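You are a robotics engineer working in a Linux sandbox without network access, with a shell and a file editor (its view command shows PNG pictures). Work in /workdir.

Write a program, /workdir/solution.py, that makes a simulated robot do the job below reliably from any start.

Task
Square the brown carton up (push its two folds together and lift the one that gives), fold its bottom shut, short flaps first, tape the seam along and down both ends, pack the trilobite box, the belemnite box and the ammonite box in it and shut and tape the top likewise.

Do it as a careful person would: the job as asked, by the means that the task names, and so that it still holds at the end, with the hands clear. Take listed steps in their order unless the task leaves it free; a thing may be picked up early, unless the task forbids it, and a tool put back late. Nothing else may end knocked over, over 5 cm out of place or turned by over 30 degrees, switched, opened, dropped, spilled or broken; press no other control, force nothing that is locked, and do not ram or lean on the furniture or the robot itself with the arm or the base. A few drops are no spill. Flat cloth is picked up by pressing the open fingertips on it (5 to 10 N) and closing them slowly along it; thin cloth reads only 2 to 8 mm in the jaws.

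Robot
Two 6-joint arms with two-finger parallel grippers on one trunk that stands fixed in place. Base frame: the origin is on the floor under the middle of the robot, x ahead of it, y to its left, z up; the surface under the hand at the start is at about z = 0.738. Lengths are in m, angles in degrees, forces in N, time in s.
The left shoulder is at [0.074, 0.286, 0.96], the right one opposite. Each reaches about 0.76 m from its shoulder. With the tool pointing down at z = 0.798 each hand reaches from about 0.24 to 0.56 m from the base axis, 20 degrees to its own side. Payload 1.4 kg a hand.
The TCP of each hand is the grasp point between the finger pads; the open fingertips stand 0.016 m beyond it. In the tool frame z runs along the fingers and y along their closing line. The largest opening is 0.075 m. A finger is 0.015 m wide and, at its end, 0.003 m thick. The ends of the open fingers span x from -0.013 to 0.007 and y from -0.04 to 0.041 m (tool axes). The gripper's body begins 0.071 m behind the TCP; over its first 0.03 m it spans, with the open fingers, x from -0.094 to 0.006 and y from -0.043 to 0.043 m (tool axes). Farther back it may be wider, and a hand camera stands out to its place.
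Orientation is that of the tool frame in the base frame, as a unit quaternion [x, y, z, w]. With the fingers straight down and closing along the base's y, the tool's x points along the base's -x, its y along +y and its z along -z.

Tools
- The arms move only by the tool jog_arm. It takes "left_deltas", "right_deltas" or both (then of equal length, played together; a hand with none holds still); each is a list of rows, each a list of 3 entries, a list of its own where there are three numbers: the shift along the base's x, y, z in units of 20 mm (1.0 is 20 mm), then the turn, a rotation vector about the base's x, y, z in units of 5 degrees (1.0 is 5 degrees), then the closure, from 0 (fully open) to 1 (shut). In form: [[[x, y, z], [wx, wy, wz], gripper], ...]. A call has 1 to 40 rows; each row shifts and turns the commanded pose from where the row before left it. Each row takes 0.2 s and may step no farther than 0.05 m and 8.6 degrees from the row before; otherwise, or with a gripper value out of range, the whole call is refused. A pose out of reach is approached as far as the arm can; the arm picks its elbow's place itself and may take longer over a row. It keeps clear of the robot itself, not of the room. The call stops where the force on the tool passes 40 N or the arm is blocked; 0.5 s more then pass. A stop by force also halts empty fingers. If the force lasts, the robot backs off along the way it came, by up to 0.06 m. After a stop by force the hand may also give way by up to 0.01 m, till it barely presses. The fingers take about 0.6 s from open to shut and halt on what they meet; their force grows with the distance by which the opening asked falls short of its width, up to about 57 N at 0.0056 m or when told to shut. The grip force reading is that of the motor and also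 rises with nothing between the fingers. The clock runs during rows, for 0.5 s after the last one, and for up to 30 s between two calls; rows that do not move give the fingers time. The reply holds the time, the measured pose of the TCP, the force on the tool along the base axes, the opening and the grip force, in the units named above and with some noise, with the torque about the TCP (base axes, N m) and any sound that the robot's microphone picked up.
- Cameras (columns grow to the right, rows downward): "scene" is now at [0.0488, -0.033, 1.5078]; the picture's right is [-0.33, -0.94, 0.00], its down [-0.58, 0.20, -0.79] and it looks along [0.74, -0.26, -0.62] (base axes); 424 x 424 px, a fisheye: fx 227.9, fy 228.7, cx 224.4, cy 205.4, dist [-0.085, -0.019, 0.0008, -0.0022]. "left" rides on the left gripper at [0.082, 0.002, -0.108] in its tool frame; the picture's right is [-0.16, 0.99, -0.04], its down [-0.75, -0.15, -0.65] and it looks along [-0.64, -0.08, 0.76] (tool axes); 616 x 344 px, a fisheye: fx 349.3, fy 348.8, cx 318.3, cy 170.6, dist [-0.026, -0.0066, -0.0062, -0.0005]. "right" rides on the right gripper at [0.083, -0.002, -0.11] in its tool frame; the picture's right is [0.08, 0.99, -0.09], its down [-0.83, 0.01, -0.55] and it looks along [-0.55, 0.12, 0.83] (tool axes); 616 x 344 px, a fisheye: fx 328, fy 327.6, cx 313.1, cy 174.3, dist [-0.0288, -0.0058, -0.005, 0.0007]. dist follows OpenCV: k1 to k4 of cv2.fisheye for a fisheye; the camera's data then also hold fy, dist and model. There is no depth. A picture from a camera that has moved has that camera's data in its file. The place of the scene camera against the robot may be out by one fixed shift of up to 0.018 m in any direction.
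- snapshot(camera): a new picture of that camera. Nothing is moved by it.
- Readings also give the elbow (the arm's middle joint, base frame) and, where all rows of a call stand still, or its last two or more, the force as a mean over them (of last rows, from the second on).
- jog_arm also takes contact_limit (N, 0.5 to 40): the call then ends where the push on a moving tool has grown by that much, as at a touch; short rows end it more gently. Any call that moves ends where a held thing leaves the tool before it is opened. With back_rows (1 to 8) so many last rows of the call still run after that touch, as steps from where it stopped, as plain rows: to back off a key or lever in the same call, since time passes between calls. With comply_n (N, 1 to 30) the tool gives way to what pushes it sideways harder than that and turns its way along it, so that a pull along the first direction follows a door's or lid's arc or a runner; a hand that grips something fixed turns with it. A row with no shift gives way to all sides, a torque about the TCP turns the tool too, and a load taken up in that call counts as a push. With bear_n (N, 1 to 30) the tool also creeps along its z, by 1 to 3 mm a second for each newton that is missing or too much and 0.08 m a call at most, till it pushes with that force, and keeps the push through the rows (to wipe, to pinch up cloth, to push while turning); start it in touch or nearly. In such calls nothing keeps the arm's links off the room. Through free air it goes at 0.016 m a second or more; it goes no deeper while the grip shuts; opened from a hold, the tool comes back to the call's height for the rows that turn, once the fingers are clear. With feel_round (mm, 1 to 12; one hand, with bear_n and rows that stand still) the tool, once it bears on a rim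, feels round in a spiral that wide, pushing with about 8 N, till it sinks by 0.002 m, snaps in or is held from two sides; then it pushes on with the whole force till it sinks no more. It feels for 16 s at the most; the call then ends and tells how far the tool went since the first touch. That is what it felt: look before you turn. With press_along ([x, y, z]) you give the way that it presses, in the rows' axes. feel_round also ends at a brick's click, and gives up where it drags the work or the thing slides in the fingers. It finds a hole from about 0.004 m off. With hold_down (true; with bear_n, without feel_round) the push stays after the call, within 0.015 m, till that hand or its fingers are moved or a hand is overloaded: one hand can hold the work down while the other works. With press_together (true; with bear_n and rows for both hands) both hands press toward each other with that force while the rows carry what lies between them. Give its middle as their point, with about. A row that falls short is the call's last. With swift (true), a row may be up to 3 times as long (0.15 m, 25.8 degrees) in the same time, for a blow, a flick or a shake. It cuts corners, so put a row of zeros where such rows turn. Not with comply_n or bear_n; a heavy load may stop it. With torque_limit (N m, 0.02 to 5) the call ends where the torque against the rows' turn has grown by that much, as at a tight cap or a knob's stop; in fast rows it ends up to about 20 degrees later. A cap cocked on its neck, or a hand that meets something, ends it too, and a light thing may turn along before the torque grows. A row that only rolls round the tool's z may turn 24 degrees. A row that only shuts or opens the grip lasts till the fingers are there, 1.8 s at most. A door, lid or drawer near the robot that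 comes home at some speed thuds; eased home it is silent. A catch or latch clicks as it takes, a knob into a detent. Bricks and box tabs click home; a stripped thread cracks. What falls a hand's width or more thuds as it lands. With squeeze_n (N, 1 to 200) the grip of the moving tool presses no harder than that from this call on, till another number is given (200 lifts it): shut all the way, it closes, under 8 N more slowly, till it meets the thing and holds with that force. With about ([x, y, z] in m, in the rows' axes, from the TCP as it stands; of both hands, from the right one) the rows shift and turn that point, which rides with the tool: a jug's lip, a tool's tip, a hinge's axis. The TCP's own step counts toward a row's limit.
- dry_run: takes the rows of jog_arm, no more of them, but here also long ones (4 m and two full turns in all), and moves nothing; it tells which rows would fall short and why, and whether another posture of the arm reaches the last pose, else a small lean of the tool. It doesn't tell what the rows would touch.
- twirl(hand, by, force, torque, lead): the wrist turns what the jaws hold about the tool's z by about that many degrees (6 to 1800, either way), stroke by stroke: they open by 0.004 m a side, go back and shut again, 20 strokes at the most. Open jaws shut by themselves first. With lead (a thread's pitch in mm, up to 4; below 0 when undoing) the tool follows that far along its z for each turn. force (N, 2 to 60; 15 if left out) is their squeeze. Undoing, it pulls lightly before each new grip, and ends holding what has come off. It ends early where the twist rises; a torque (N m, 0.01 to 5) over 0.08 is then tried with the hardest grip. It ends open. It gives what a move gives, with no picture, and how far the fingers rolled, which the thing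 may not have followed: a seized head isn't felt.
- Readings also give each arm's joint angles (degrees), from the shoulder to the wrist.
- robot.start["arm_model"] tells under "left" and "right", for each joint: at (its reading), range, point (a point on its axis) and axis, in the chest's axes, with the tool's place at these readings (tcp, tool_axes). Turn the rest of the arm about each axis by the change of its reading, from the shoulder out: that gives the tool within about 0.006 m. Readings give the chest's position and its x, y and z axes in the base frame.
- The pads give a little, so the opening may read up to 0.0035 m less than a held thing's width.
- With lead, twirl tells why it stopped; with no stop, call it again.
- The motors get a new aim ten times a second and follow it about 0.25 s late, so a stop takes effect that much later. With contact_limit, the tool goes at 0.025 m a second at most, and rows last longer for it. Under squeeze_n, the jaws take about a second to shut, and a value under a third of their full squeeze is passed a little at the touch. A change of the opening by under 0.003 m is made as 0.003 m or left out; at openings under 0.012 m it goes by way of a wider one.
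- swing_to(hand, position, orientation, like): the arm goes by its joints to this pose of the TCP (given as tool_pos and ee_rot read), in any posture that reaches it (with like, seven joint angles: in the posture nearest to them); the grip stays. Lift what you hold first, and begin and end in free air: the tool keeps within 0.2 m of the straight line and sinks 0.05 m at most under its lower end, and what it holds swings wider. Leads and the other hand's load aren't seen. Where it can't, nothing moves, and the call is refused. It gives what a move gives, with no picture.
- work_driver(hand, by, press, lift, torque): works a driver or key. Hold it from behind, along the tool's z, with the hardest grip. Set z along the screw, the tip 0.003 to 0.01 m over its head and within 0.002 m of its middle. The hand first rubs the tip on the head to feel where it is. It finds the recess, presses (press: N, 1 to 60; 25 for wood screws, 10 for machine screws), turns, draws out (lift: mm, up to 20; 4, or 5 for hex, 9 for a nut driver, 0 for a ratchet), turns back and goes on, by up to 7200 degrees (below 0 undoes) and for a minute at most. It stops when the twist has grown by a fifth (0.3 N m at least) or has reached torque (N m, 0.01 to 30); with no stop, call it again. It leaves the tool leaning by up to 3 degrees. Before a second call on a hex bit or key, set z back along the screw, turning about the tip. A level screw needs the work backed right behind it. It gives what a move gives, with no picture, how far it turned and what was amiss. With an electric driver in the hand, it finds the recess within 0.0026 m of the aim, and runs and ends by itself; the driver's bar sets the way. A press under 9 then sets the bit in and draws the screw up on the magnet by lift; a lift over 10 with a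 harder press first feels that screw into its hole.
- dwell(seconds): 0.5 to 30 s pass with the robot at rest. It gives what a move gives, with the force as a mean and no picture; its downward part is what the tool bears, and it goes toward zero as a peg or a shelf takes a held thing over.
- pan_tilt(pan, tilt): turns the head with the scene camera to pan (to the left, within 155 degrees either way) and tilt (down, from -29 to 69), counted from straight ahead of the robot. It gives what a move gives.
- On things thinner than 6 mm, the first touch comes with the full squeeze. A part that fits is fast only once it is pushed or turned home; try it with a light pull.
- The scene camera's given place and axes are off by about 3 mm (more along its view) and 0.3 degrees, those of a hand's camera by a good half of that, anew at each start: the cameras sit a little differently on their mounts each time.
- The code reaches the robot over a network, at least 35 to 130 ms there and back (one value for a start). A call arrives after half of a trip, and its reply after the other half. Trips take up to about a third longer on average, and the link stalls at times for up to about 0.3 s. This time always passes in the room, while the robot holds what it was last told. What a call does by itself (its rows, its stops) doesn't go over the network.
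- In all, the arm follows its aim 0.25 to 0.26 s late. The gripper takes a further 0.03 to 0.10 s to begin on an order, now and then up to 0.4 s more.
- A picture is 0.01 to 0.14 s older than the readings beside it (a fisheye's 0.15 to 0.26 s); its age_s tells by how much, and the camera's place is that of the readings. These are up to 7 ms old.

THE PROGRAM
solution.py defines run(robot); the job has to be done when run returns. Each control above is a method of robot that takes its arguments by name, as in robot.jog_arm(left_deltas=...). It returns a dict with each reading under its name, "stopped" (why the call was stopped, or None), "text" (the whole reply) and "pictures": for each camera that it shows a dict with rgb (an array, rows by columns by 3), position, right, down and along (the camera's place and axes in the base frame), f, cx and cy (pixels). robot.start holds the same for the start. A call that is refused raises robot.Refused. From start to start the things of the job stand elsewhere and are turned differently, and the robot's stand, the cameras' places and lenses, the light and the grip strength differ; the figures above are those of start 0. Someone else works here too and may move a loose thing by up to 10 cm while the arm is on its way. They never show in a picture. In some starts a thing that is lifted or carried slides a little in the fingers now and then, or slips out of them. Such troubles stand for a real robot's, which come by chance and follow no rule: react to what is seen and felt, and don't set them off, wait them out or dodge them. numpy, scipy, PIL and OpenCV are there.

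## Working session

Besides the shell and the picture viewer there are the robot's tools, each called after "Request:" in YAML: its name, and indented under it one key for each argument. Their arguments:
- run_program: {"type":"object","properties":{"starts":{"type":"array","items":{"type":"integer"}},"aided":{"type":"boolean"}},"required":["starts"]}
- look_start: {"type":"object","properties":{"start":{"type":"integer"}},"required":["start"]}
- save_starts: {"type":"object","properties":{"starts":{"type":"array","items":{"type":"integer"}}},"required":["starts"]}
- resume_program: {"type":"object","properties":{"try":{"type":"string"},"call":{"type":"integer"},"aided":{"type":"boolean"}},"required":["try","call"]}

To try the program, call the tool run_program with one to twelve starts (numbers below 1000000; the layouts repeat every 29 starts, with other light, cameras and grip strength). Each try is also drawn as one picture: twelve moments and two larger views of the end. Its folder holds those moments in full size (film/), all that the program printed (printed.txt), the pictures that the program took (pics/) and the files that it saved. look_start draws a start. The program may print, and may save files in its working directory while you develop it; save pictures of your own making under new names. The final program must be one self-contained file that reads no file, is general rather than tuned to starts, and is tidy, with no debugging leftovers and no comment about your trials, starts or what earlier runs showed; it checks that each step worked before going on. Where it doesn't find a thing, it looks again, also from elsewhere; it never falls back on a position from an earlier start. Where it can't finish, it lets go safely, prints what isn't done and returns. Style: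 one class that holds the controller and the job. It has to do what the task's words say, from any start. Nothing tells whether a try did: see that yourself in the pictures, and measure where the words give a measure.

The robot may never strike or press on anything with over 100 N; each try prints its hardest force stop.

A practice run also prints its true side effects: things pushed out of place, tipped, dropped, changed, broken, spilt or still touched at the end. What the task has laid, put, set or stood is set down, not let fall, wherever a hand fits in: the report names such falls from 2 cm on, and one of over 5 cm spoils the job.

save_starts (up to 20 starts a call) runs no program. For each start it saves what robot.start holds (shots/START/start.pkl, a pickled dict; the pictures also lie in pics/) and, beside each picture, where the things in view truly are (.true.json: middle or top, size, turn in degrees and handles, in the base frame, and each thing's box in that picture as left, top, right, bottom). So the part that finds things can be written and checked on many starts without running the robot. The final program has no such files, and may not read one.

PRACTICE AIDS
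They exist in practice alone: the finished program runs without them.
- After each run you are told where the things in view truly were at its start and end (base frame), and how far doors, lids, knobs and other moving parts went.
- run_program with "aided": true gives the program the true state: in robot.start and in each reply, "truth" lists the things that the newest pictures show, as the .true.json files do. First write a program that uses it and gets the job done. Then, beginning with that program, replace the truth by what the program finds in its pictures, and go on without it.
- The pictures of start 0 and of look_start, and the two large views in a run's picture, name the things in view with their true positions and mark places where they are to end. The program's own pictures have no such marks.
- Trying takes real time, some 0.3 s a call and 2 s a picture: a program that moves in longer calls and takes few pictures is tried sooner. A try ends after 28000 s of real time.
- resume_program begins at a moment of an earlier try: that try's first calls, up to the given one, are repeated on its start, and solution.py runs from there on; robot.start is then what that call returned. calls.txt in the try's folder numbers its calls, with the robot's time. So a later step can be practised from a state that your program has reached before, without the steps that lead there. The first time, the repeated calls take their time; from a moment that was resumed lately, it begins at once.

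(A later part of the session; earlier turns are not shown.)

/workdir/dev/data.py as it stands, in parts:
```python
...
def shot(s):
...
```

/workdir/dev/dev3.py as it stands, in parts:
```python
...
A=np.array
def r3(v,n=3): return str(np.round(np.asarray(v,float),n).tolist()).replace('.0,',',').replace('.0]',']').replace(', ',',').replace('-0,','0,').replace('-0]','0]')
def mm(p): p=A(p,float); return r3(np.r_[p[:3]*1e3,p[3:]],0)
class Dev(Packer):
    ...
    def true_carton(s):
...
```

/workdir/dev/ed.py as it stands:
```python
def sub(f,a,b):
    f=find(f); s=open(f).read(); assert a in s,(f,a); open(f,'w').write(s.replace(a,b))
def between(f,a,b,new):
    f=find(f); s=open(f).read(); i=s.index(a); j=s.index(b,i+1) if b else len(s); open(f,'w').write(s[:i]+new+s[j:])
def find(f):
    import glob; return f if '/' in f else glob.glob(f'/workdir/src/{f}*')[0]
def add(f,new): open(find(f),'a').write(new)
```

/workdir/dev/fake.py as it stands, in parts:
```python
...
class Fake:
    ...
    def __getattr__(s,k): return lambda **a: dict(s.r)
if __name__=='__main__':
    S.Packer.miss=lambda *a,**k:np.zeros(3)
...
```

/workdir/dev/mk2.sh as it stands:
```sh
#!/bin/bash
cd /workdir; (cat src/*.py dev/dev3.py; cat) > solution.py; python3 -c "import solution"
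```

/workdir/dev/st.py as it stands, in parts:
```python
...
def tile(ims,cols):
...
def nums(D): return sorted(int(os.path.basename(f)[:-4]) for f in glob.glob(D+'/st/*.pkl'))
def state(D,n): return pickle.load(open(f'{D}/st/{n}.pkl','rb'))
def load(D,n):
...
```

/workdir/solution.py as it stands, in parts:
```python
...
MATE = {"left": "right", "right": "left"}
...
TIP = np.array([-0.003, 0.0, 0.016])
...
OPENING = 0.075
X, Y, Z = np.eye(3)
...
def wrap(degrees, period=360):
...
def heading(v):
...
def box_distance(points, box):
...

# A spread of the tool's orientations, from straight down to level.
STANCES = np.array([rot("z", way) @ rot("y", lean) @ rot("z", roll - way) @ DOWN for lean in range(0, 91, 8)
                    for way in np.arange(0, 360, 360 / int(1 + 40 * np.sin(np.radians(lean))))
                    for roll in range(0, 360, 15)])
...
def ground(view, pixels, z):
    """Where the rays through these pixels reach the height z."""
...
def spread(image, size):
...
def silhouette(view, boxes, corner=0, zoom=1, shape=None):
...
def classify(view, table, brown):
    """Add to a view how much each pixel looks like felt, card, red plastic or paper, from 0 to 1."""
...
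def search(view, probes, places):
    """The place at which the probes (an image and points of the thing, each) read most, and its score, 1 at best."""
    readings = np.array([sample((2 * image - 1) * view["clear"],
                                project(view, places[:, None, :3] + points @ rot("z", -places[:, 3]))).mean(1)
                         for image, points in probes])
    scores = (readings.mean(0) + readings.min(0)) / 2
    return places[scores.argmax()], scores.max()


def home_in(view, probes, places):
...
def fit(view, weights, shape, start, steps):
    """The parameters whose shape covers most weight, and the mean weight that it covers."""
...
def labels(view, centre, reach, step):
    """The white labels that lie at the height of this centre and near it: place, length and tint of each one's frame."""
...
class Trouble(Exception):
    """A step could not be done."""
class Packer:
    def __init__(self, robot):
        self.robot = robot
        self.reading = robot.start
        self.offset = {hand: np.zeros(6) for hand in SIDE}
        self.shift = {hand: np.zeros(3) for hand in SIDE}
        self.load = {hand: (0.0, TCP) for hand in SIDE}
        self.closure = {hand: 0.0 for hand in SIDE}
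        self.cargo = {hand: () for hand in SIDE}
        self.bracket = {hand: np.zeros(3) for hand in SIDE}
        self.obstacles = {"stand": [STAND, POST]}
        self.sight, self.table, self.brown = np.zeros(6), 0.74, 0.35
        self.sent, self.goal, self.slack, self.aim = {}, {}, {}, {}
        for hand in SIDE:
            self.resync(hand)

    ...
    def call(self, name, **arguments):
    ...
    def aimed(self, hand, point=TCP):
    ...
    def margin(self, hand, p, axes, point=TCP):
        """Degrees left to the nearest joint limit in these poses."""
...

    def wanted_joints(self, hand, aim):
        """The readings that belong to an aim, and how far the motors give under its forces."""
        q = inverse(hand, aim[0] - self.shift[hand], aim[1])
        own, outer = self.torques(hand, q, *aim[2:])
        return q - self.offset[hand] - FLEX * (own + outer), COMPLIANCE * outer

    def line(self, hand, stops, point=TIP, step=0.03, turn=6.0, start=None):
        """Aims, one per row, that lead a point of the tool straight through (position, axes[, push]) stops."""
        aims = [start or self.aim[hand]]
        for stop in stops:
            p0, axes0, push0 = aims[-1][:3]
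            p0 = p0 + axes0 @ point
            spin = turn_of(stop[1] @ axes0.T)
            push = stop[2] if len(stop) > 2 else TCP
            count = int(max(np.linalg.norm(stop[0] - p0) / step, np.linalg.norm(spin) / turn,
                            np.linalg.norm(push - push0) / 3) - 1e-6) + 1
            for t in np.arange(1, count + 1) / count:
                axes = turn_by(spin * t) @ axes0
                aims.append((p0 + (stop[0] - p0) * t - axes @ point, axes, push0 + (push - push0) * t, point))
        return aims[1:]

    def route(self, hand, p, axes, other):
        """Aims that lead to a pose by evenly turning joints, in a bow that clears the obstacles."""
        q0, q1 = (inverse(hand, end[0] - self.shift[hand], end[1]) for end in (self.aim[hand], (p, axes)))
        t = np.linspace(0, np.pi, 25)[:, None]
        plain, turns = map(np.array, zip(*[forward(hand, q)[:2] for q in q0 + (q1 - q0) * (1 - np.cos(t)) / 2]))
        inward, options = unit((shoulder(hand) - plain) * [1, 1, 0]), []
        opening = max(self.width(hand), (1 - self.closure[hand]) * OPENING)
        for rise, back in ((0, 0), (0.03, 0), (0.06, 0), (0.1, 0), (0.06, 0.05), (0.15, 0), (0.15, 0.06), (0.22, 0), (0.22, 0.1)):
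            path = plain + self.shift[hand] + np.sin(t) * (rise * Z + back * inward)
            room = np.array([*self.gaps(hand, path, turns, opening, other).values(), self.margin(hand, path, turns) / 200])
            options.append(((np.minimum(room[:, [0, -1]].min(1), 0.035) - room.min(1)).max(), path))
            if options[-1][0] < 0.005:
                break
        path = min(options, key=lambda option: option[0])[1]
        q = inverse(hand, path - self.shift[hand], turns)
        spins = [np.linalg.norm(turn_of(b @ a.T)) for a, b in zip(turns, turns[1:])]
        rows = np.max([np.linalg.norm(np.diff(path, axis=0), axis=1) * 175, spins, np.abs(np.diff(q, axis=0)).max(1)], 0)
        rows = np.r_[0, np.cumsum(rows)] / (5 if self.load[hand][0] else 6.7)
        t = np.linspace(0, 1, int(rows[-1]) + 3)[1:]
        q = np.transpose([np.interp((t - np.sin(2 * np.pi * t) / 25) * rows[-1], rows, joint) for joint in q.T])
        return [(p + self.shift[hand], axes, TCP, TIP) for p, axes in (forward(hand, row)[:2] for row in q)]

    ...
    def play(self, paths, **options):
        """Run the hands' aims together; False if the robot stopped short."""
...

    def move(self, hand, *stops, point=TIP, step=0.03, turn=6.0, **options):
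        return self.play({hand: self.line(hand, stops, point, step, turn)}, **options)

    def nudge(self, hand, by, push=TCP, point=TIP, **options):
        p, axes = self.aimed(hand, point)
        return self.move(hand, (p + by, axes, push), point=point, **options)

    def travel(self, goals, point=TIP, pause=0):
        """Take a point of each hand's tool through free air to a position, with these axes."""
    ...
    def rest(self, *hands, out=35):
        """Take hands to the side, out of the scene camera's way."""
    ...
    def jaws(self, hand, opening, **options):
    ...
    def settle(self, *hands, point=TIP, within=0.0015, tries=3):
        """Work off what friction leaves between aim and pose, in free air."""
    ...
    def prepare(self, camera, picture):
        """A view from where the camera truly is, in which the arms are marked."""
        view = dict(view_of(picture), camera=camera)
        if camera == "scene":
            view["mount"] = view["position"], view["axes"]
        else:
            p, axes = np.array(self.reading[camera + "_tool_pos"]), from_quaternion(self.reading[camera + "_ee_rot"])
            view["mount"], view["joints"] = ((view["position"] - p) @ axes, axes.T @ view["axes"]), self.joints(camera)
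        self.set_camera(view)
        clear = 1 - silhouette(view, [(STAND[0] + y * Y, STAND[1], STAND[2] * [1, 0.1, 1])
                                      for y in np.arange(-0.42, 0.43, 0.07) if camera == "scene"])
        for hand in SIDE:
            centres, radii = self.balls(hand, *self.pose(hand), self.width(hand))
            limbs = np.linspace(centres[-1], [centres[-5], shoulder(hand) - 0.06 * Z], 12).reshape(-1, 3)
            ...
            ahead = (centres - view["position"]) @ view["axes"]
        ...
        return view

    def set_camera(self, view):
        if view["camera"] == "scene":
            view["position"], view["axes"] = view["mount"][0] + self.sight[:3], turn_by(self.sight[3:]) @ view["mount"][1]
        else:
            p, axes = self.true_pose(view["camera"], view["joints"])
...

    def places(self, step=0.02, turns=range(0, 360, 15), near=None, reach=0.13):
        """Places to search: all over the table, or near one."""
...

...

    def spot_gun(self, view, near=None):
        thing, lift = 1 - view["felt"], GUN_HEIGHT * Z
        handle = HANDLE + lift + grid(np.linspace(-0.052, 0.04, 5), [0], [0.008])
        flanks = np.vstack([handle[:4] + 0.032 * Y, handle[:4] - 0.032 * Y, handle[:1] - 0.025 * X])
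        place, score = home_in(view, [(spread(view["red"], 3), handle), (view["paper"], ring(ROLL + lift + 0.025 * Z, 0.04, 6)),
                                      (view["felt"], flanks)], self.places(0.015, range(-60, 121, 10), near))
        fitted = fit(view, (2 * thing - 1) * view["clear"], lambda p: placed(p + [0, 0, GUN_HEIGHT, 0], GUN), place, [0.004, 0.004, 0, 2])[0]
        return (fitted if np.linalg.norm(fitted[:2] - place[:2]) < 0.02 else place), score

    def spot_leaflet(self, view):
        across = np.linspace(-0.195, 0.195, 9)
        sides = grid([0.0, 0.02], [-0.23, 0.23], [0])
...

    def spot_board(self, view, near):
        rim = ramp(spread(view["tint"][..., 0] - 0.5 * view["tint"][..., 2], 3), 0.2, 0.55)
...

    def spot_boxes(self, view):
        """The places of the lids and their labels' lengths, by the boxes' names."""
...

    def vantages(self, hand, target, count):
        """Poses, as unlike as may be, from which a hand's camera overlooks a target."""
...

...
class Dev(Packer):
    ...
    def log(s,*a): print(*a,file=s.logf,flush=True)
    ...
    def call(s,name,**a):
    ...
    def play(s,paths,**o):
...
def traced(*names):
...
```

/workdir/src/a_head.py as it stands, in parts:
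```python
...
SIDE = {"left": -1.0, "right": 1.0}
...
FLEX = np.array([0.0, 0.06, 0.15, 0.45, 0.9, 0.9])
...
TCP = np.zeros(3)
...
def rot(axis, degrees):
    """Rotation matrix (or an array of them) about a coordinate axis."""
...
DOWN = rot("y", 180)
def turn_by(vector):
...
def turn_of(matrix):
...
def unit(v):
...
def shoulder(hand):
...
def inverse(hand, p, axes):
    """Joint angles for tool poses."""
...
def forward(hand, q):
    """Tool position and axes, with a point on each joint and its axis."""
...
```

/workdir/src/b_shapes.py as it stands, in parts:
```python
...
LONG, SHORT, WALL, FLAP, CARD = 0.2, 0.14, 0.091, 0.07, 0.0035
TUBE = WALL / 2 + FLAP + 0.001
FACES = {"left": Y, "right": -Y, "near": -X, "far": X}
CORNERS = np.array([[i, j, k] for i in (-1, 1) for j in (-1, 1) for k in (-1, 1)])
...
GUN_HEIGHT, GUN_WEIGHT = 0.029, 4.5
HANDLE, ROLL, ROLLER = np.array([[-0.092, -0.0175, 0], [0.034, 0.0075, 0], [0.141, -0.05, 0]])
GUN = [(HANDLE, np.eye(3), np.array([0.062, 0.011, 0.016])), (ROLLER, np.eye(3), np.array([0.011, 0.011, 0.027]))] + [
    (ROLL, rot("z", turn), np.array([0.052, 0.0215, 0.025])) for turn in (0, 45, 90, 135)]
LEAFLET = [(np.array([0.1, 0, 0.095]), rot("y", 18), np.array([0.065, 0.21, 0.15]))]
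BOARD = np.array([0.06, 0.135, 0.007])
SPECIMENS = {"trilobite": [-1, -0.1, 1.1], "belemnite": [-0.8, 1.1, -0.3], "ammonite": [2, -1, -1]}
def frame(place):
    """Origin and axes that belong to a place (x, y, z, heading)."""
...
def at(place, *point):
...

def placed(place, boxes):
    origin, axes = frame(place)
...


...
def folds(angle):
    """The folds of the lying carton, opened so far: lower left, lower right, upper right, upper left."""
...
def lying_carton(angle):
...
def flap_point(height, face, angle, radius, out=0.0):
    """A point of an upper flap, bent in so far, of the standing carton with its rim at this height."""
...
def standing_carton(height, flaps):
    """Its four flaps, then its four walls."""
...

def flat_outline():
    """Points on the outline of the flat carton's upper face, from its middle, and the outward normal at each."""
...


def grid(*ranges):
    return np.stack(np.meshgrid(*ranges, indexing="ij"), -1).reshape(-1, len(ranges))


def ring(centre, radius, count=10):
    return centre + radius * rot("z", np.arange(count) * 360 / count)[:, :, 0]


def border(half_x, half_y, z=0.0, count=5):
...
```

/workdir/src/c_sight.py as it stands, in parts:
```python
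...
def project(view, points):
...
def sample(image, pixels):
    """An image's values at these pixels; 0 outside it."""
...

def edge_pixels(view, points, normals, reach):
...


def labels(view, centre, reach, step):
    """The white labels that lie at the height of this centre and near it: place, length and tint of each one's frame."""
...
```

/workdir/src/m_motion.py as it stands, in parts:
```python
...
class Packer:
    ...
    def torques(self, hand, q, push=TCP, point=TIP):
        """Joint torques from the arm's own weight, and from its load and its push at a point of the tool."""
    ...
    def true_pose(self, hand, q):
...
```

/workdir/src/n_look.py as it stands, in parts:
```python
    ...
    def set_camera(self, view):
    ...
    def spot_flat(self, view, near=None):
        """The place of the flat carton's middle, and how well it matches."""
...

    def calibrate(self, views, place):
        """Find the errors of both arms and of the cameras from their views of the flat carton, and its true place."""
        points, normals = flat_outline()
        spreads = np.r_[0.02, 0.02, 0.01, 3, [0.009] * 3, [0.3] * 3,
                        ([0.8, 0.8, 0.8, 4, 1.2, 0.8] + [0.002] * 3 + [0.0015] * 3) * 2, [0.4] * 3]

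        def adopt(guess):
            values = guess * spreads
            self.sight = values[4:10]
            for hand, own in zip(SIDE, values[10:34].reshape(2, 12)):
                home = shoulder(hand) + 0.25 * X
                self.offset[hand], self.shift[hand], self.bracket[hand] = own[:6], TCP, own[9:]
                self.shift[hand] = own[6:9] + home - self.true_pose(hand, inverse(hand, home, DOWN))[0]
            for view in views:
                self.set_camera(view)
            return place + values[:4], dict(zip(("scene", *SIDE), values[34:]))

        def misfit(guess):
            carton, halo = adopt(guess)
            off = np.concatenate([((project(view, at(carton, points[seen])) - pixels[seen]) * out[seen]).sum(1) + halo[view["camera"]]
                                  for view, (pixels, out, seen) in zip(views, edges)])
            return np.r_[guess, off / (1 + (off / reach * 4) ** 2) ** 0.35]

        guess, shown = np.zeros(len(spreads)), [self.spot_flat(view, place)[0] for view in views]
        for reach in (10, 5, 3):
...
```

View /tmp/a.png

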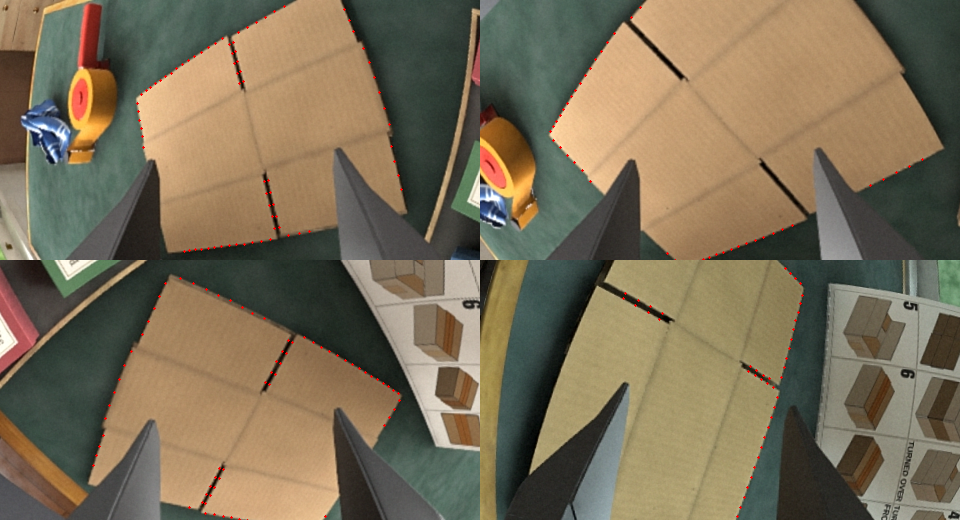

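```bash
cd /workdir && dev/py - <<'E'
from ed import *
between('c_',"def edge_pixels","def labels",'''def edge_pixels(view, image, points, normals, reach):
    """Where a bright face gives way to dark near these points of its outline, the way out there, and which show it."""
    pixels = project(view, points)
    out = unit(project(view, points + 0.002 * normals) - pixels)
    offsets = np.arange(-reach - 4, reach + 4.1, 0.5)
    lines = pixels[:, None] + offsets[:, None] * out[:, None]
    light, clear = sample(cv2.GaussianBlur(image, (0, 0), 0.6), lines), sample(view["clear"], lines)
    light = np.maximum(light, 0.55 * light[:, :4].mean(1, keepdims=True))
    drop = (light[:, 4:-12] - light[:, 12:-4]) * clear[:, 14:-2] * np.linspace(1, 0.5, len(offsets) - 16)
    around = drop.argmax(1)[:, None] + np.arange(2, 15)
    profile = np.take_along_axis(light, around, 1)
    slope = np.maximum(-np.diff(profile), 0) ** 2 + 1e-6
    found = pixels + out * ((offsets[around[:, 1:]] - 0.25) * slope).sum(1, keepdims=True) / slope.sum(1, keepdims=True)
    return found, out, (np.take_along_axis(clear, around, 1).min(1) > 0.99) & (profile[:, -1] < 0.7 * profile[:, 0])


def resect(view, place, shown):
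    """The camera's pose from the flat carton that lies at a place and seems to lie at another, and how firmly that fixes it."""
    points, normals = flat_outline()
    points, normals, turn = at(place, points), normals @ frame(place)[1].T, rot("z", place[3] - shown[3])
    position, axes = place[:3] + turn @ (view["position"] - shown[:3]), turn @ view["axes"]
    solid = cv2.medianBlur((view["card"] * 255).astype(np.uint8), 15).astype(np.float32)

    def moved(by):
        return dict(view, position=position + by[:3] / 1000, axes=turn_by(by[3:6]) @ axes)

    def misfit(by):
        return np.r_[by / [30, 30, 30, 5, 5, 5, 0.5], ((project(moved(by), points[seen]) - pixels[seen]) * out[seen]).sum(1) + by[6]]

    change = np.zeros(7)
    for reach in (24, 24, 8, 4, 2):
        pixels, out, seen = edge_pixels(moved(change), solid if reach > 4 else view["rgb"][..., 0], points, normals, reach)
        result = least_squares(misfit, change, loss="soft_l1", f_scale=reach / 4, max_nfev=15)
        change = result.x
    if (np.abs(result.fun[7:]) < 0.8).sum() < max(35, 0.85 * seen.sum()):
        return None
    doubt = np.linalg.inv(result.jac.T @ result.jac)[:6, :6] + np.diag([1.2] * 3 + [0.25] * 3) ** 2
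    return moved(change)["position"], moved(change)["axes"], np.linalg.inv(np.linalg.cholesky(doubt))


''')
between('n_',"    def calibrate",None,'''    def calibrate(self, views, place):
        """Find the errors of both arms from their views of the flat carton; return its true place."""
        fixes = [(view, resect(view, place, self.spot_flat(view, place)[0])) for view in views]
        fixes = [(view, *fix) for view, fix in fixes if fix]
        if min(sum(fix[0]["camera"] == hand for fix in fixes) for hand in SIDE) < 2:
            return None
        spreads = np.r_[0.015, 0.015, 0.01, 3, ([0.8, 0.7, 0.7, 4, 1.2, 2] + [0.002] * 3 + [0.0013] * 3) * 2]

        def misfit(guess):
            values, misfits = guess * spreads, [guess]
            for hand, own in zip(SIDE, values[4:].reshape(2, 12)):
                home = shoulder(hand) + 0.25 * X
                self.offset[hand], self.shift[hand], self.bracket[hand] = own[:6], TCP, own[9:]
                self.shift[hand] = own[6:9] + home - self.true_pose(hand, inverse(hand, home, DOWN))[0]
            for view, position, axes, firmness in fixes:
                self.set_camera(view)
                off = at(np.r_[place[:3], 0] + values[:4], position - place[:3]) - view["position"]
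                misfits.append(firmness @ np.r_[off * 1000, turn_of(rot("z", values[3]) @ axes @ view["axes"].T)])
            return np.concatenate(misfits)

        guess = least_squares(misfit, np.zeros(len(spreads)), loss="soft_l1", f_scale=2.5, max_nfev=10, ftol=1e-3).x
        misfit(guess)
        return place + guess[:4] * spreads[:4]
''')
E
dev/re; cat > /tmp/t.py <<'E'
from st import *
CAL={'5':{'left':[0.32,-1.31,-0.24,4.69,-0.11,-1,21.82,1.66,-4.79],'right':[-0.08,-0.52,-0.54,0.96,-0.19,.9,4.95,0.05,1.36]},
     '17':{'left':[0.7,-0.44,-0.66,-3.81,1.35,-2.9,-14.71,-2.37,3.67],'right':[0.04,-0.23,-0.9,3.25,0.99,-1.1,12.61,4.4,-0.32]}}
pts,nr=flat_outline(); grp=np.r_[0,np.cumsum((np.linalg.norm(np.diff(pts,axis=0),axis=1)>.016)|(np.abs(np.diff(nr,axis=0)).sum(1)>0))]; G=grp.max()+1
LS=S.least_squares; EP=S.edge_pixels; L={}; H=np.eye(G); b=np.zeros(G)
def ls(*a,**k): L['r']=r=LS(*a,**k); return r
def ep(*a): L['e']=r=EP(*a); L['s']=np.linalg.norm(project(a[0],a[2]+.001*a[3])-project(a[0],a[2]),axis=1); return r
RS=S.resect
def rs(*a):
    global H,b
    o=RS(*a); r=L['r']; seen=L['e'][2]; L.setdefault('n',[]).append(int(seen.sum())*(1 if o else -1))
    if o:
        E=np.vstack([np.zeros((7,G)),np.eye(G)[grp[seen]]*L['s'][seen,None]]); Pm=np.eye(len(E))-r.jac@np.linalg.pinv(r.jac); H=H+E.T@Pm@E; b=b-E.T@Pm@np.clip(r.fun,-1.5,1.5)
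    return o
S.least_squares=ls; S.edge_pixels=ep; S.resect=rs
for D in sorted(glob.glob(f'runs/{sys.argv[1]}_*')):
    N=nums(D); d=load(D,N[0]); ST=[state(D,n) for n in N]; ST=[s for s in ST if 'shot' in s][:11]; V=[view(d,s) for s in ST]; d.truth=ST[3]['truth']
    pl,sc=d.spot_flat(V[0]); t=time.time(); L['n']=[]; c=d.calibrate([v for v in V if v['camera'] in SIDE],pl); tr=Dev.true_carton(d)[:4]; tr[2]=d.truth['brown carton']['centre'][2]-.00175
    if c is None: continue
    print(D[14:],'%.2f'%sc,mm(pl-tr),mm(c-tr),'%.1fs'%(time.time()-t),r3(L['n']),r3(np.linalg.norm(L['r'].fun[28:].reshape(-1,6),axis=1),0),*[r3(d.offset[h],1) for h in SIDE])
    for h in CAL.get(D[14:],()):
        o=[]; k=A(CAL[D[14:]][h])
        for p,lean in (([.4,-.15-SIDE[h]*.12,.75],30),([.45,-.15-SIDE[h]*.07,.92],55),([.4,-.2-SIDE[h]*.3,.78],0)):
            q=inverse(h,A(p),rot('x',SIDE[h]*lean)@DOWN); o.append(mm(d.true_pose(h,q)[0]-forward(h,q+k[:6]+FLEX*sum(d.torques(h,q)))[0]-k[6:]/1e3))
        print('    ',h,*o)
print(r3(np.linalg.solve(H+5*np.eye(G),b),1))
E
dev/py /tmp/t.py 049 2>&1 | tail -20
```

```text
1 0.84 [5,4,7,0] [3,0,1,0] 1.0s [85,78,69,66,83,56,52,-33,76,69] [2,1,4,2,1,1,1,2,2] [-0.6,-0.1,-0.1,2.2,1.3,0.2] [-1.1,-0.2,-0.2,0.8,-1.7,-0.2]
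13 0.59 [-7,-8,6,0] [3,-1,0,0] 0.9s [83,59,73,75,66,-69,65,78,-34,40] [1,1,1,1,1,2,2,3] [-0.3,-0.4,-0.2,2.5,1.7,1.9] [-1.4,-1,-0.2,-0.1,-1.6,-2.6]
17 0.57 [14,-8,-7,0] [0,-2,-1,-1] 1.2s [78,75,72,59,62,64,56,63,46,75] [2,2,2,1,2,2,3,3,4,3] [0.2,-0.1,-0.2,-4.4,1.6,-3.9] [-0.8,-0.2,0.1,2.1,0.8,-1]
     left [0,2,-5] [1,1,-6] [-1,2,-4]
     right [-1,-3,1] [1,-4,0] [-3,-2,0]
18 0.47 [-1,7,-9,-1] [2,1,0,1] 0.9s [55,81,59,78,-47,-45,61,48,61,-66] [4,2,1,1,2,2,1] [-0.6,-0.2,-0.4,1.5,0.1,-1.3] [-0.4,-0.5,0,-0.2,0.1,-0.1]
23 0.75 [-9,10,6,1] [3,0,0,0] 1.0s [64,68,84,65,-19,48,83,-74,-63,82] [2,2,3,1,3,3,4] [-0.5,-0.6,-0.2,-1.3,0.1,-2.2] [-0.6,-0.7,0.7,0.4,1.7,-4.4]
5 0.76 [12,-7,-3,1] [1,-1,-4,1] 1.1s [70,76,78,-73,80,73,60,75,87,50] [2,2,2,1,3,1,2,3,2] [0.6,-0.2,0.3,3.5,0.5,-0.8] [0.2,-0.9,-0.1,0.6,-0.1,0.9]
     left [-6,2,-5] [-3,-1,-6] [-4,1,-4]
     right [1,-2,-1] [0,-2,-2] [2,-2,-1]
[0,-0.2,0.6,0.6,-0.3,0.8,0.5,-0.1,0.7,0.7,-0.1,0.8,0.5,-0.1]
```

```bash
cd /workdir && for r in 36 41; do echo "#### $r"; sed -n '/^def run/,$p' runs/0$r*/solution.py; done; grep '^!' runs/036*/log.txt runs/038*/log.txt | cut -c1-150
```

```text
#### 36
def run(robot):
    d=Dev(robot,'032',75); l,r='left','right'; d.strict=False
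    d.play({h:d.line(h,[(d.aimed(h,TIP)[0]+[-.1,-SIDE[h]*(.15 if h==l else .02),.12],d.aimed(h)[1])]) for h in SIDE})
    angs=[0,0,0,0]
    for i in (0,1):
        c,K=d.top(); n=(Y,-Y,-X,X)[i]; N=K@n
        h,k,R=plan_fold(d,c,K,i,angs); ck=FLANKS[k][1]
        P=lambda a:flap_point(c,K,n,a,.07,.003)[0]
        d.swing(h,P(0)+.045*Z,R,ck); d.move(h,(P(0)+.008*Z+.003*N,R),point=ck,step=.01); d.see('pre',h)
        d.move(h,*[(P(a),R,-9*Z-1.5*N) for a in (8,15,22)],point=ck); d.see(22,h)
        d.move(h,*[(P(a),R,-.3/.07/np.sin(np.radians(a))*Z) for a in range(30,66,7)],point=ck); d.see(65,h)
        tip=A([-.012,0,.016]); H=flap_point(c,K,n,0,0)[0]; rad=np.linalg.norm((d.aimed(h,tip)[0]-H)@np.stack([N,Z],1)); d.log('!rad',rad)
        d.move(h,*[(flap_point(c,K,n,a,rad,.004)[0],R,-5.5*Z) for a in range(73,109,7)],point=tip); d.see(108,h)
        d.move(h,(d.aimed(h,tip)[0]+.03*Z,R),(d.aimed(h,tip)[0]+.13*Z,R),point=tip,step=.02); d.see('rel'); angs[i]=90
    d.mark(); d.done()
#### 41
def run(robot):
    d=Dev(robot,'040',158); l,r='left','right'
    c,K=d.top(); T=heading(K[:,1]); a=K[:,1]; ro=d.roller
    P=lambda y,z:c+y*a+z*Z
    d.swing(r,P(-.19,.0),gun_axes(d,T,85),ro,pace=4); d.see('up',r); d.gun()
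    d.move(r,(P(-.14,-.045),gun_axes(d,T,85)),point=ro,step=.01); d.settle(r,point=ro,within=.003); d.see('near','scene',r); d.gun(); d.mark()
    d.move(r,(P(-.116,-.045),gun_axes(d,T,85),3*a),point=ro,step=.005); d.see('wall','scene',r); d.gun()
    d.move(r,(P(-.116,0),gun_axes(d,T,85),3*a),point=ro,step=.005); d.see('edge','scene',r); d.gun()
    d.move(r,(P(-.111,.014),gun_axes(d,T,85),2*a-3*Z),(P(-.095,.016),gun_axes(d,T,80),-6*Z),(P(-.05,.016),gun_axes(d,T,70),-6*Z),point=ro,step=.005); d.see('top','scene',r,l); d.gun()
    d.move(r,(P(0,.016),gun_axes(d,T,70),-6*Z),point=ro,step=.005); d.see('mid','scene',r,l); d.gun()
    d.mark(); d.done()
runs/036_start17/log.txt:! 0 ('right', 0) [0.65,7.32] [0.08,0.52,-0.85] [-0.02,0.85,0.52]
runs/036_start17/log.txt:!rad 0.050647793392227414
runs/036_start17/log.txt:! 1 ('right', 1) [0.55,1.8] [0.37,-0.64,-0.67] [-0.92,-0.33,-0.19]
runs/036_start17/log.txt:!rad 0.052143269755096575
runs/038_start17/log.txt:! 3 ('left', 1) [0.31,3.55,0.08] [0.45,-0.78,-0.44] [-0.78,-0.58,0.23]
runs/038_start17/log.txt:! 2 ('left', 2) [0.62,17.75,0] [0.61,-0.56,-0.56] [0.69,0.72,0.04]
```

```bash
cd /workdir && sed -n '/^def run/,$p' runs/030*/solution.py | tail -n +5 | cut -c1-220; dev/py - <<'E'
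from ed import *
between('m_',"    def line(self","    def route(self","")
between('m_',"    def move(self","    def nudge(self",'''    def sweep(self, stops, point=TIP, step=0.03, turn=6.0, **options):
        """Lead a point of each hand's tool straight through its (position, axes[, push]) stops, the hands in step."""
        paths = {hand: [self.aim[hand]] for hand in stops}
        for together in zip(*stops.values()):
            starts = [(p + axes @ point, axes, push) for p, axes, push, _ in (path[-1] for path in paths.values())]
            legs = np.array([[stop[0] - p, turn_of(stop[1] @ axes.T), (stop[2] if len(stop) > 2 else TCP) - push]
                             for stop, (p, axes, push) in zip(together, starts)])
            count = int((np.linalg.norm(legs, axis=-1) / [step, turn, 3]).max() - 1e-6) + 1
            for t in np.arange(1, count + 1) / count:
                for path, (p, axes, push), (shift, spin, more) in zip(paths.values(), starts, legs * t):
                    axes = turn_by(spin) @ axes
                    path.append((p + shift - axes @ point, axes, push + more, point))
        return self.play({hand: path[1:] for hand, path in paths.items()}, **options)

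    def move(self, hand, *stops, **options):
        return self.sweep({hand: stops}, **options)

''')
sub('m_',"    def wanted_joints",'''    def stance(self, hand, positions, liked, point=TIP, **more):
        """The tool axes, near those that are liked, in which all these positions are easiest; and that ease."""
        ease = self.ease(hand, np.array(positions)[:, None], TILTS @ liked, point, **more).min(0)
        best = np.argmax(np.minimum(ease, 0.25 + ease / 4) - TILTED / 70)
        return TILTS[best] @ liked, ease[best]

    def wanted_joints''')
sub('a_',"# A spread of the tool's",'''def grid(*ranges):
    return np.stack(np.meshgrid(*ranges, indexing="ij"), -1).reshape(-1, len(ranges))


# Small turns with their sizes, and a spread of the tool's''')
sub('a_',"STANCES = ","TILTS, TILTED = map(np.array, zip(*[(turn_by(spin), np.linalg.norm(spin)) for spin in grid(*[range(-14, 15, 7)] * 3)]))\nSTANCES = ")
between('b_',"def grid(","def ring(","")
sub('b_',"def placed(",'''def at_all(places, points):
    return places[:, None, :3] + points @ rot("z", -places[:, 3])


def placed(''')
sub('c_','''"clear"],
                                project(view, places[:, None, :3] + points @ rot("z", -places[:, 3]))).mean(1)''','''"clear"], project(view, at_all(places, points))).mean(1)''')
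sub('b_',"FACES = ","FLAT = [(0.005 * Z, np.eye(3), np.array([TUBE - 0.001, (LONG + SHORT) / 2 - 0.002, 0.005]))]\nFACES = ")
s=open('src/b_shapes.py').read(); i=s.index('def flat_outline'); open('src/b_shapes.py','w').write(s[:i]+s[i:].replace('0.004','CARD'))
between('n_',"    def set_camera","    def places",'''    def set_camera(self, view):
        p, axes = self.true_pose(view["camera"], view["joints"])
        view["position"], view["axes"] = p + axes @ (view["mount"][0] + self.bracket[view["camera"]]), axes @ view["mount"][1]

''')
sub('n_','''            view["mount"] = view["position"], view["axes"]
''','''            view["position"] += self.sight
''')
sub('n_',"        self.set_camera(view)\n        clear","            self.set_camera(view)\n        clear")
sub('m_',"self.brown = np.zeros(6)","self.brown = np.zeros(3)")
between('n_',"    def spot_gun","    def spot_leaflet",'''    def spot_gun(self, view, near=None):
        """The place under the gun's middle, and how well it matches."""
        thing, lift = 1 - view["felt"], GUN_HEIGHT * Z
        handle = HANDLE + lift + grid(np.linspace(-0.052, 0.045, 6), [0], [0.008])
        around = np.vstack([handle[:5] + 0.034 * Y, handle[:5] - 0.034 * Y, handle[:1] - 0.03 * X, ring(ROLL + lift, 0.09)[[2, 3, 7, 8]]])
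        probes = [(spread(view["red"], 3), handle), (thing, ring(ROLL + lift, 0.046)), (view["felt"], around)]
        place, score = home_in(view, probes, self.places(0.015, range(-60, 121, 10), near))
        fitted = fit(view, (2 * thing - 1) * view["clear"], lambda p: placed(p + [0, 0, GUN_HEIGHT, 0], GUN), place, [0.004, 0.004, 0, 2])[0]
        return (fitted if np.linalg.norm(fitted[:2] - place[:2]) < 0.025 else place), score

''')
E
dev/re; cat > /tmp/t1.py <<'E'
from st import *
for D in sorted(glob.glob(f'runs/049_*')):
    N=nums(D); d=load(D,N[0]); T=state(D,N[-1])['truth']; d.truth=T; tr=Dev.true_carton(d)[:4]; d.table=tr[2]=T['brown carton']['centre'][2]-.00175; d.sight=np.zeros(3)
    v=view(d,state(D,N[0])); t=v['tint']; pl=d.spot_flat(v)[0]; d.brown=np.median(sample(t[...,0]-t[...,2],project(v,at(pl,border(.08,.12))))); v=view(d,state(D,N[0]))
    pl,q=fit(v,(2*v['card']-1)*v['clear'],lambda p:placed(p,FLAT),pl,[.003,.003,0,1]); ray=unit(tr[:3]-v['position']); e=(tr-pl)[:3]; d.sight=e-ray*(e@ray); v=view(d,state(D,N[0])); o=[]
    def cmp(k,pl,sc,dy=0,per=360,off=(0,0,0)):
        if k in T: o.append(f"{k.split()[-1][:4]}{r3(np.r_[(at(pl,off)-T[k]['centre'])[:2]*1e3,wrap(pl[3]+dy-T[k]['yaw'],per)],0)}{sc:.2f}")
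    cmp('red tape gun',*d.spot_gun(v)); cmp('carton leaflet',*d.spot_leaflet(v),-90,off=(.0965,0,0))
    B=d.spot_boxes(v)
    if B: cmp('loan board',*d.spot_board(v,np.mean([b[0] for b in B.values()],0)),0,180)
    for k,(p,L) in B.items():
        t=T[k+' box']; o.append(f"{k[:1]}{r3(np.r_[(p[:2]-t['centre'][:2])*1e3,wrap(p[3]-t['yaw'],180)],0)}")
    print(D[14:],mm(pl-tr),'%.2f'%q,*o)
E
dev/py /tmp/t1.py
```

```text
    C=d.truth['brown carton']; Rc=rot('z',C['yaw']+90); s=-Rc[:,1]; f=Rc[:,0]
    L=A(C['centre'])-0.1*s; L[2]=T+.004; B=L+.2*s
    RL=Rc@rot('x',-tl)@DOWN; RR=Rc@rot('x',tr)@DOWN
    u=lambda th:np.cos(np.radians(th))*s+np.sin(np.radians(th))*Z
    d.move(r,(B+.14*u(95),RR,-4*u(95)-1*s))
    d.nudge(l,-.015*s+.004*Z,step=.005); d.nudge(l,-.1*s+.14*Z); d.see('free')
    ths=np.arange(100,131,5); d.move(r,*[(B+.14*u(th),Rc@rot('x',tr-(th-95)*.6)@DOWN,-4*u(th)+.6*u(th+90)) for th in ths]); d.see('over','scene',r); d.mark()
    ths=np.arange(125,85,-5); RR=d.aimed(r)[1]; d.move(r,*[(B+.14*u(th),RR,-3*u(th)) for th in ths]); d.see('back')
    d.nudge(r,.03*u(70),step=.005); d.see('rel'); d.call('dwell',seconds=5); d.see('wait'); d.log('!',W())
    d.mark(); d.done()
1 [8,7,0,0] 0.99 gun[3,0,0]0.95 leaf[11,-11,1]0.55 boar[-63,-54,-58]0.23 t[2,0,1] a[1,0,1]
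13 [-8,-6,0,1] 0.99 gun[1,-2,2]0.96 leaf[6,-2,-2]0.71 boar[-1,-10,-1]0.22 t[5,3,0] a[4,3,-1] b[5,2,-1]
17 [16,-5,0,0] 0.99 gun[-2,3,0]0.92 leaf[1,0,-1]0.95 boar[-42,1,-2]0.26 b[1,0,-2] a[1,0,1] t[0,0,0]
18 [-1,11,0,1] 0.99 gun[-16,5,3]0.91 leaf[2,-10,-1]0.40 boar[-2,-3,2]0.47 a[-4,-1,1] t[-4,-1,1] b[-4,-1,1]
21 [1,2,0,0] 0.98 gun[-4,2,0]0.74 boar[-2,1,0]0.47 t[1,2,-2] a[0,2,-1] b[0,2,-1]
23 [-5,9,0,0] 0.99 gun[-3,-4,0]0.86 leaf[9,0,-1]0.61 boar[-3,7,1]0.46 t[2,5,-3] b[2,4,-1] a[1,3,-2]
5 [9,-5,0,1] 0.99 gun[58,614,-9]0.36 leaf[-3,-6,1]0.92 boar[0,-1,1]0.60 t[2,-1,0] b[2,-1,0] a[2,0,0]
```

```bash
cd /workdir && dev/py - <<'E'
from ed import *
between('c_',"    readings = np.array([sample","    scores = ",'''    readings = [sample(np.dstack([(2 * image - 1) * view["clear"], view["clear"]]), project(view, at_all(places, points))).mean(1)
                for image, points in probes]
    readings = np.array([reading[:, 0] / (0.15 + 0.85 * reading[:, 1]) for reading in readings])
''')
between('n_',"    def spot_board","    def spot_boxes",'''    def spot_board(self, view):
        lids = np.array(list(self.boxes.values()))[:, :2]
        start = np.r_[lids.mean(0), self.table, heading(np.linalg.svd(lids - lids.mean(0))[2][1])]
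        others = silhouette(view, sum((self.obstacles[name] for name in ("carton", *self.boxes)), []))
        return fit(view, (1 - 2 * view["felt"]) * view["clear"] * (1 - spread(others, 3)), lambda p: placed(p, BOARD), start,
                   [0.003, 0.003, 0, 2])[0]

''')
sub('b_',"BOARD = np.array([0.06, 0.135, 0.007])","""BOARD = [(0.007 * Z, np.eye(3), np.array([0.062, 0.14, 0.007]))]
TABLE = [(np.array([0.65, -0.2, -0.05]), np.eye(3), np.array([0.5, 1, 0.05]))]
# A box's place is the middle of its lid.
BOX_HEIGHT, BOARD_HEIGHT, BOX_WEIGHT = 0.036, 0.008, 1.1
BOX = [(-BOX_HEIGHT / 2 * Z, np.eye(3), np.array([0.04, 0.025, BOX_HEIGHT / 2]))]""")
sub('b_',"LEAFLET = ","""GUN_BALLS = np.array([[x, -0.0175, 0, 0.017] for x in (-0.138, -0.11, -0.08, -0.05)]
                     + [[0.034 + x, 0.0075 + y, 0, 0.028] for x in (-0.024, 0.024) for y in (-0.024, 0.024)]
                     + [[0.14, y, z, 0.014] for y in (-0.05, -0.025) for z in (-0.014, 0.014)])
LEAFLET = """)
between('n_',"    def spot_boxes","    def vantages",'''    def spot_boxes(self, view, centre, reach, step):
        """The places of the lids at this height and their labels' lengths, by the boxes' names."""
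        found = {}
        for place, length, tint in labels(view, centre, reach, step):
            likeness = {name: tint @ unit(colour) for name, colour in SPECIMENS.items()}
            name = max(likeness, key=likeness.get)
            if likeness[name] > max(0.06, 0.75 * np.linalg.norm(tint), found.get(name, [0])[0]):
                found[name] = likeness[name], place, length
        return {name: value[1:] for name, value in found.items()}

''')
sub('m_',"        self.sent, self.goal","""        self.carton = self.shape = self.grasp = self.gun = self.felt = self.backdrop = None
        self.spot = self.parking = self.gun_home = None
        self.boxes = {}
        self.sent, self.goal""")
add('n_','''
    def take_stock(self, view):
        """Note where the things and the free felt are; False if something isn't seen."""
        place, score = self.spot_flat(view)
        gun, gun_score = self.spot_gun(view)
        boxes = self.spot_boxes(view, np.array([0.45, 0.0, self.table + BOARD_HEIGHT + BOX_HEIGHT]), 0.45, 0.0015)
        if score < 0.3 or gun_score < 0.4 or len(boxes) < len(SPECIMENS):
            return False
        self.brown = np.median(sample(view["tint"] @ [1, 0, -1], project(view, at(place, border(0.08, 0.12)))))
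        classify(view, self.table, self.brown)
        self.set_carton(fit(view, (2 * view["card"] - 1) * view["clear"], lambda p: placed(p, FLAT), place, [0.003, 0.003, 0, 1])[0], FLAT)
        self.set_gun(gun)
        for name, (lid, _) in boxes.items():
            self.set_box(name, lid)
        self.obstacles.update(table=placed([0, 0, self.table, 0], TABLE), board=placed(self.spot_board(view), BOARD),
                              leaflet=placed(self.spot_leaflet(view)[0], LEAFLET))
        movable = spread(silhouette(view, self.obstacles["carton"] + self.obstacles["gun"]
                                    + placed(gun, [([0.11, -0.03, 0.03], np.eye(3), [0.045, 0.03, 0.03])])), 7)
        self.backdrop = spread(view["card"] > 0.3, 3) * (1 - movable)
        felt = sample(np.maximum(view["felt"] * view["clear"], movable), project(view, MAP + self.table * Z)) > 0.2
        felt = cv2.medianBlur(felt.astype(np.uint8), 5)
        self.felt = (cv2.distanceTransform(felt, cv2.DIST_L2, 5) - cv2.distanceTransform(1 - felt, cv2.DIST_L2, 5)) * CELL
        return True

    def survey(self):
        """Find the things, and tie both arms and the scene camera to the flat carton."""
        for more, (pan, tilt) in enumerate(((-20, 58), (-10, 62), (-30, 54), (-15, 50))):
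            self.rest(*SIDE, out=80 + 4 * more)
            self.call("pan_tilt", pan=pan, tilt=tilt)
            scene, views = self.look(), []
            if not self.take_stock(scene):
                continue
            for hand in SIDE:
                for pose in self.vantages(hand, self.carton[:3], 4 + more):
                    self.travel({hand: pose}, TCP, pause=3)
                    views.append(self.look(hand))
                self.rest(hand)
            place = self.calibrate(views, self.carton) if self.track() < 0.008 else None
            if place is None:
                continue
            self.aim = {hand: (*self.pose(hand), TCP, TIP) for hand in SIDE}
            error, ray = place[:3] - ground(scene, project(scene, self.carton[:3]), place[2]), unit(place[:3] - scene["position"])
            self.table, self.sight = place[2], self.sight + error - ray * (error @ ray)
            scene["position"] += error - ray * (error @ ray)
            if self.take_stock(scene):
                slots = grid([-0.1, -0.08, -0.06, 0.06, 0.08, 0.1], [(LONG - SHORT) / 2], [0.012])
                return self.set_carton(min((place, place - [0, 0, 0, 180]), key=lambda own: sum(
                    sample((view["tint"][..., 0] - 0.5) * view["clear"], project(view, at(own, slots))).sum() for view in views)))
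        raise Trouble("the carton, the boxes and the tape gun were not all found")

    def set_carton(self, place, shape=None):
        self.carton, self.shape = np.array(place, float), shape or self.shape
        self.obstacles["carton"] = placed(self.carton, self.shape)

    def set_gun(self, place):
        self.gun, self.obstacles["gun"] = place, placed(place + [0, 0, GUN_HEIGHT, 0], GUN)

    def set_box(self, name, place):
        self.boxes[name], self.obstacles[name] = place, placed(place, BOX)

    def match(self, view, shape, place):
        """The place, near this one, at which a shape fits the card in a scene view, and how well."""
        others = sum((self.obstacles.get(name, []) for name in ("gun", "board", *self.boxes)), [])
        weights = np.minimum(2 * view["card"] - 1, 1 - self.backdrop) * view["clear"] * (1 - spread(silhouette(view, others), 5))
        for _ in range(3):
            before = place
            place, quality = fit(view, weights, lambda p: placed(p, shape), before, [0.008, 0.008, 0, 4])
            if np.linalg.norm(place[:2] - before[:2]) < 0.03:
                break
        return place, quality

    def track(self):
        """Look where the carton is; return how far that is from where it was thought to be."""
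        place, quality = self.match(self.look(), self.shape, self.carton)
        moved = apart(place, self.carton)
        self.set_carton(place)
        return moved

    def room(self, places, outline, *skip):
        """How far an outline at these places stays from the other things, and how far within the felt."""
        points = at_all(places, outline)
        boxes = [box for name, own in self.obstacles.items() if name not in ("table", *skip) for box in own]
        return (np.min([box_distance(points, box).min(1) for box in boxes], 0),
                sample(self.felt + 1, (points - MAP[0, 0])[..., 1::-1] / CELL).min(1) - 1)
''')
add('b_','''
def apart(place, other):
    """About how far a thing's corners are from where they would be at another place."""
    return np.linalg.norm(np.r_[place[:2] - other[:2], wrap(place[3] - other[3], 180) / 700])


CELL = 0.005
MAP = grid(np.arange(170) * CELL + 0.05, np.arange(320) * CELL - 1.05, [0]).reshape(170, 320, 3)

''')
E
cat > src/d_ways.py <<'E'
# Ways to hold and to press. The best place for the work, which both hands reach well (x, y, heading):
IDEAL = np.array([0.44, -0.12, 0, 5])
# Where two fingertips squeeze the carton in each of its states: half its size along x and y, height, force.
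HUGS = {"flat": (TUBE - 0.001, (LONG + SHORT) / 2, 0.005, 4), "lying": (0, LONG / 2 + CARD, 0.06, 3),
        "tube": (SHORT / 2 + CARD, LONG / 2 + CARD, 0.09, 3), "tray": (SHORT / 2 + CARD, LONG / 2 + CARD, 0.11, 3.5),
        "upright": (SHORT / 2 + CARD, LONG / 2 + CARD, 0.07, 6)}
# A squeezing hand's twist, pitch, lean and roll, and the share of the carton's turn that it leaves out.
SQUEEZES = np.vstack([grid(range(-45, 46, 15), [0], (27, 38, 50, 62), range(0, 360, 45), (0, 0.5)),
                      grid(range(-30, 31, 30), (-45, -25, 25), (27, 42), range(0, 360, 90), (0, 0.5))])
# The tool's axes and its TCP in the gun's frame.
GRIPS = {"carrying": (rot("y", -12) @ DOWN, np.array([-0.062, -0.0175, -0.005])),
         "taping": (rot("y", -5) @ DOWN @ rot("z", 180), np.array([-0.045, -0.0175, -0.005]))}
# The flanks of the shut fingers that press on a flap's edge (normal and point), and the fingertips' corner.
FLANKS = [(np.array([-0.777, 0, 0.629]), np.array([-0.025, 0, 0.001]))] + [
    (np.array([0, 0.94 * k, 0.34]), np.array([-0.01, 0.009 * k, -0.003])) for k in (1, -1)]
CORNER = np.array([-0.012, 0, 0.016])
# Holds on a box (tilt, lean, half turn, offset along it), as the tool's axes and its fingertips' place in the box's frame.
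HOLDS = grid((-24, -12, 0, 12, 24), (-48, -36, -28, -22, -11, 0, 11, 22, 28, 36, 48), (0, 180), (-0.012, 0, 0.012))
HOLD_AXES = rot("x", HOLDS[:, 0]) @ rot("y", HOLDS[:, 1]) @ rot("z", HOLDS[:, 2]) @ DOWN
HOLD_TIPS = HOLDS[:, 3:] * X - 0.019 * Z
# The boxes' places in the carton, and the hand's sideways tilt at each.
SLOTS = {"trilobite": (0, -0.052, 0), "belemnite": (0.032, 0.05, -14), "ammonite": (-0.03, 0.05, 14)}


def squeeze_axes(side, twist, pitch, lean, roll=0):
    return rot("z", twist) @ rot("y", pitch) @ rot("x", side * lean) @ rot("z", roll) @ DOWN


def least(places, cost):
    return places[np.argmin(cost)]


def lack(value, wanted):
    return np.maximum(wanted - value, 0)


E
cat > src/o_carton.py <<'E'

    # ------------------------------------------------------------------ the carton between two fingertips

    def hug(self, half, *stops, trims=None, step=0.02, turn=6.0):
        """Lead both fingertips through stops: the place between them, the hands' axes, their gap to the card, their force."""
        return self.sweep({hand: [(at(place, 0, -side * (half + gap), trims[hand] if trims else 0), axes[hand],
                                   side * force * frame(place)[1][:, 1]) for place, axes, gap, force in stops]
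                           for hand, side in SIDE.items()}, step=step, turn=turn)

    def flank(self, half, place, axes):
        """Bring the shut fingertips beside the carton; False if it isn't where it was."""
        flat = self.grasp == "flat"
        self.closure = {hand: 1.0 for hand in SIDE}
        self.travel({hand: (at(place, 0, -side * (half + (0.011 if flat else 0.022)), 0.025 * flat), axes[hand])
                     for hand, side in SIDE.items()})
        if self.track() > (0.006 if flat else 0.014):
            return False
        if flat:
            self.feel_table()
        return True

    def feel_table(self):
        """Touch the felt with both fingertips, to learn their heights."""
        stops = {}
        for hand in SIDE:
            p, axes = self.aimed(hand, TIP)
            low = np.r_[p[:2], self.table + np.abs(axes[2, :2]) @ [0.006, 0.003]]
            stops[hand] = [(low + 0.006 * Z, axes), (low - 0.002 * Z, axes, -3 * Z)]
        self.sweep(stops, step=0.006)
        for hand in SIDE:
            self.shift[hand] = self.shift[hand] - np.clip(self.miss(hand)[2] - 0.001, -0.008, 0.008) * Z
        self.sweep({hand: own[:1] for hand, own in stops.items()})

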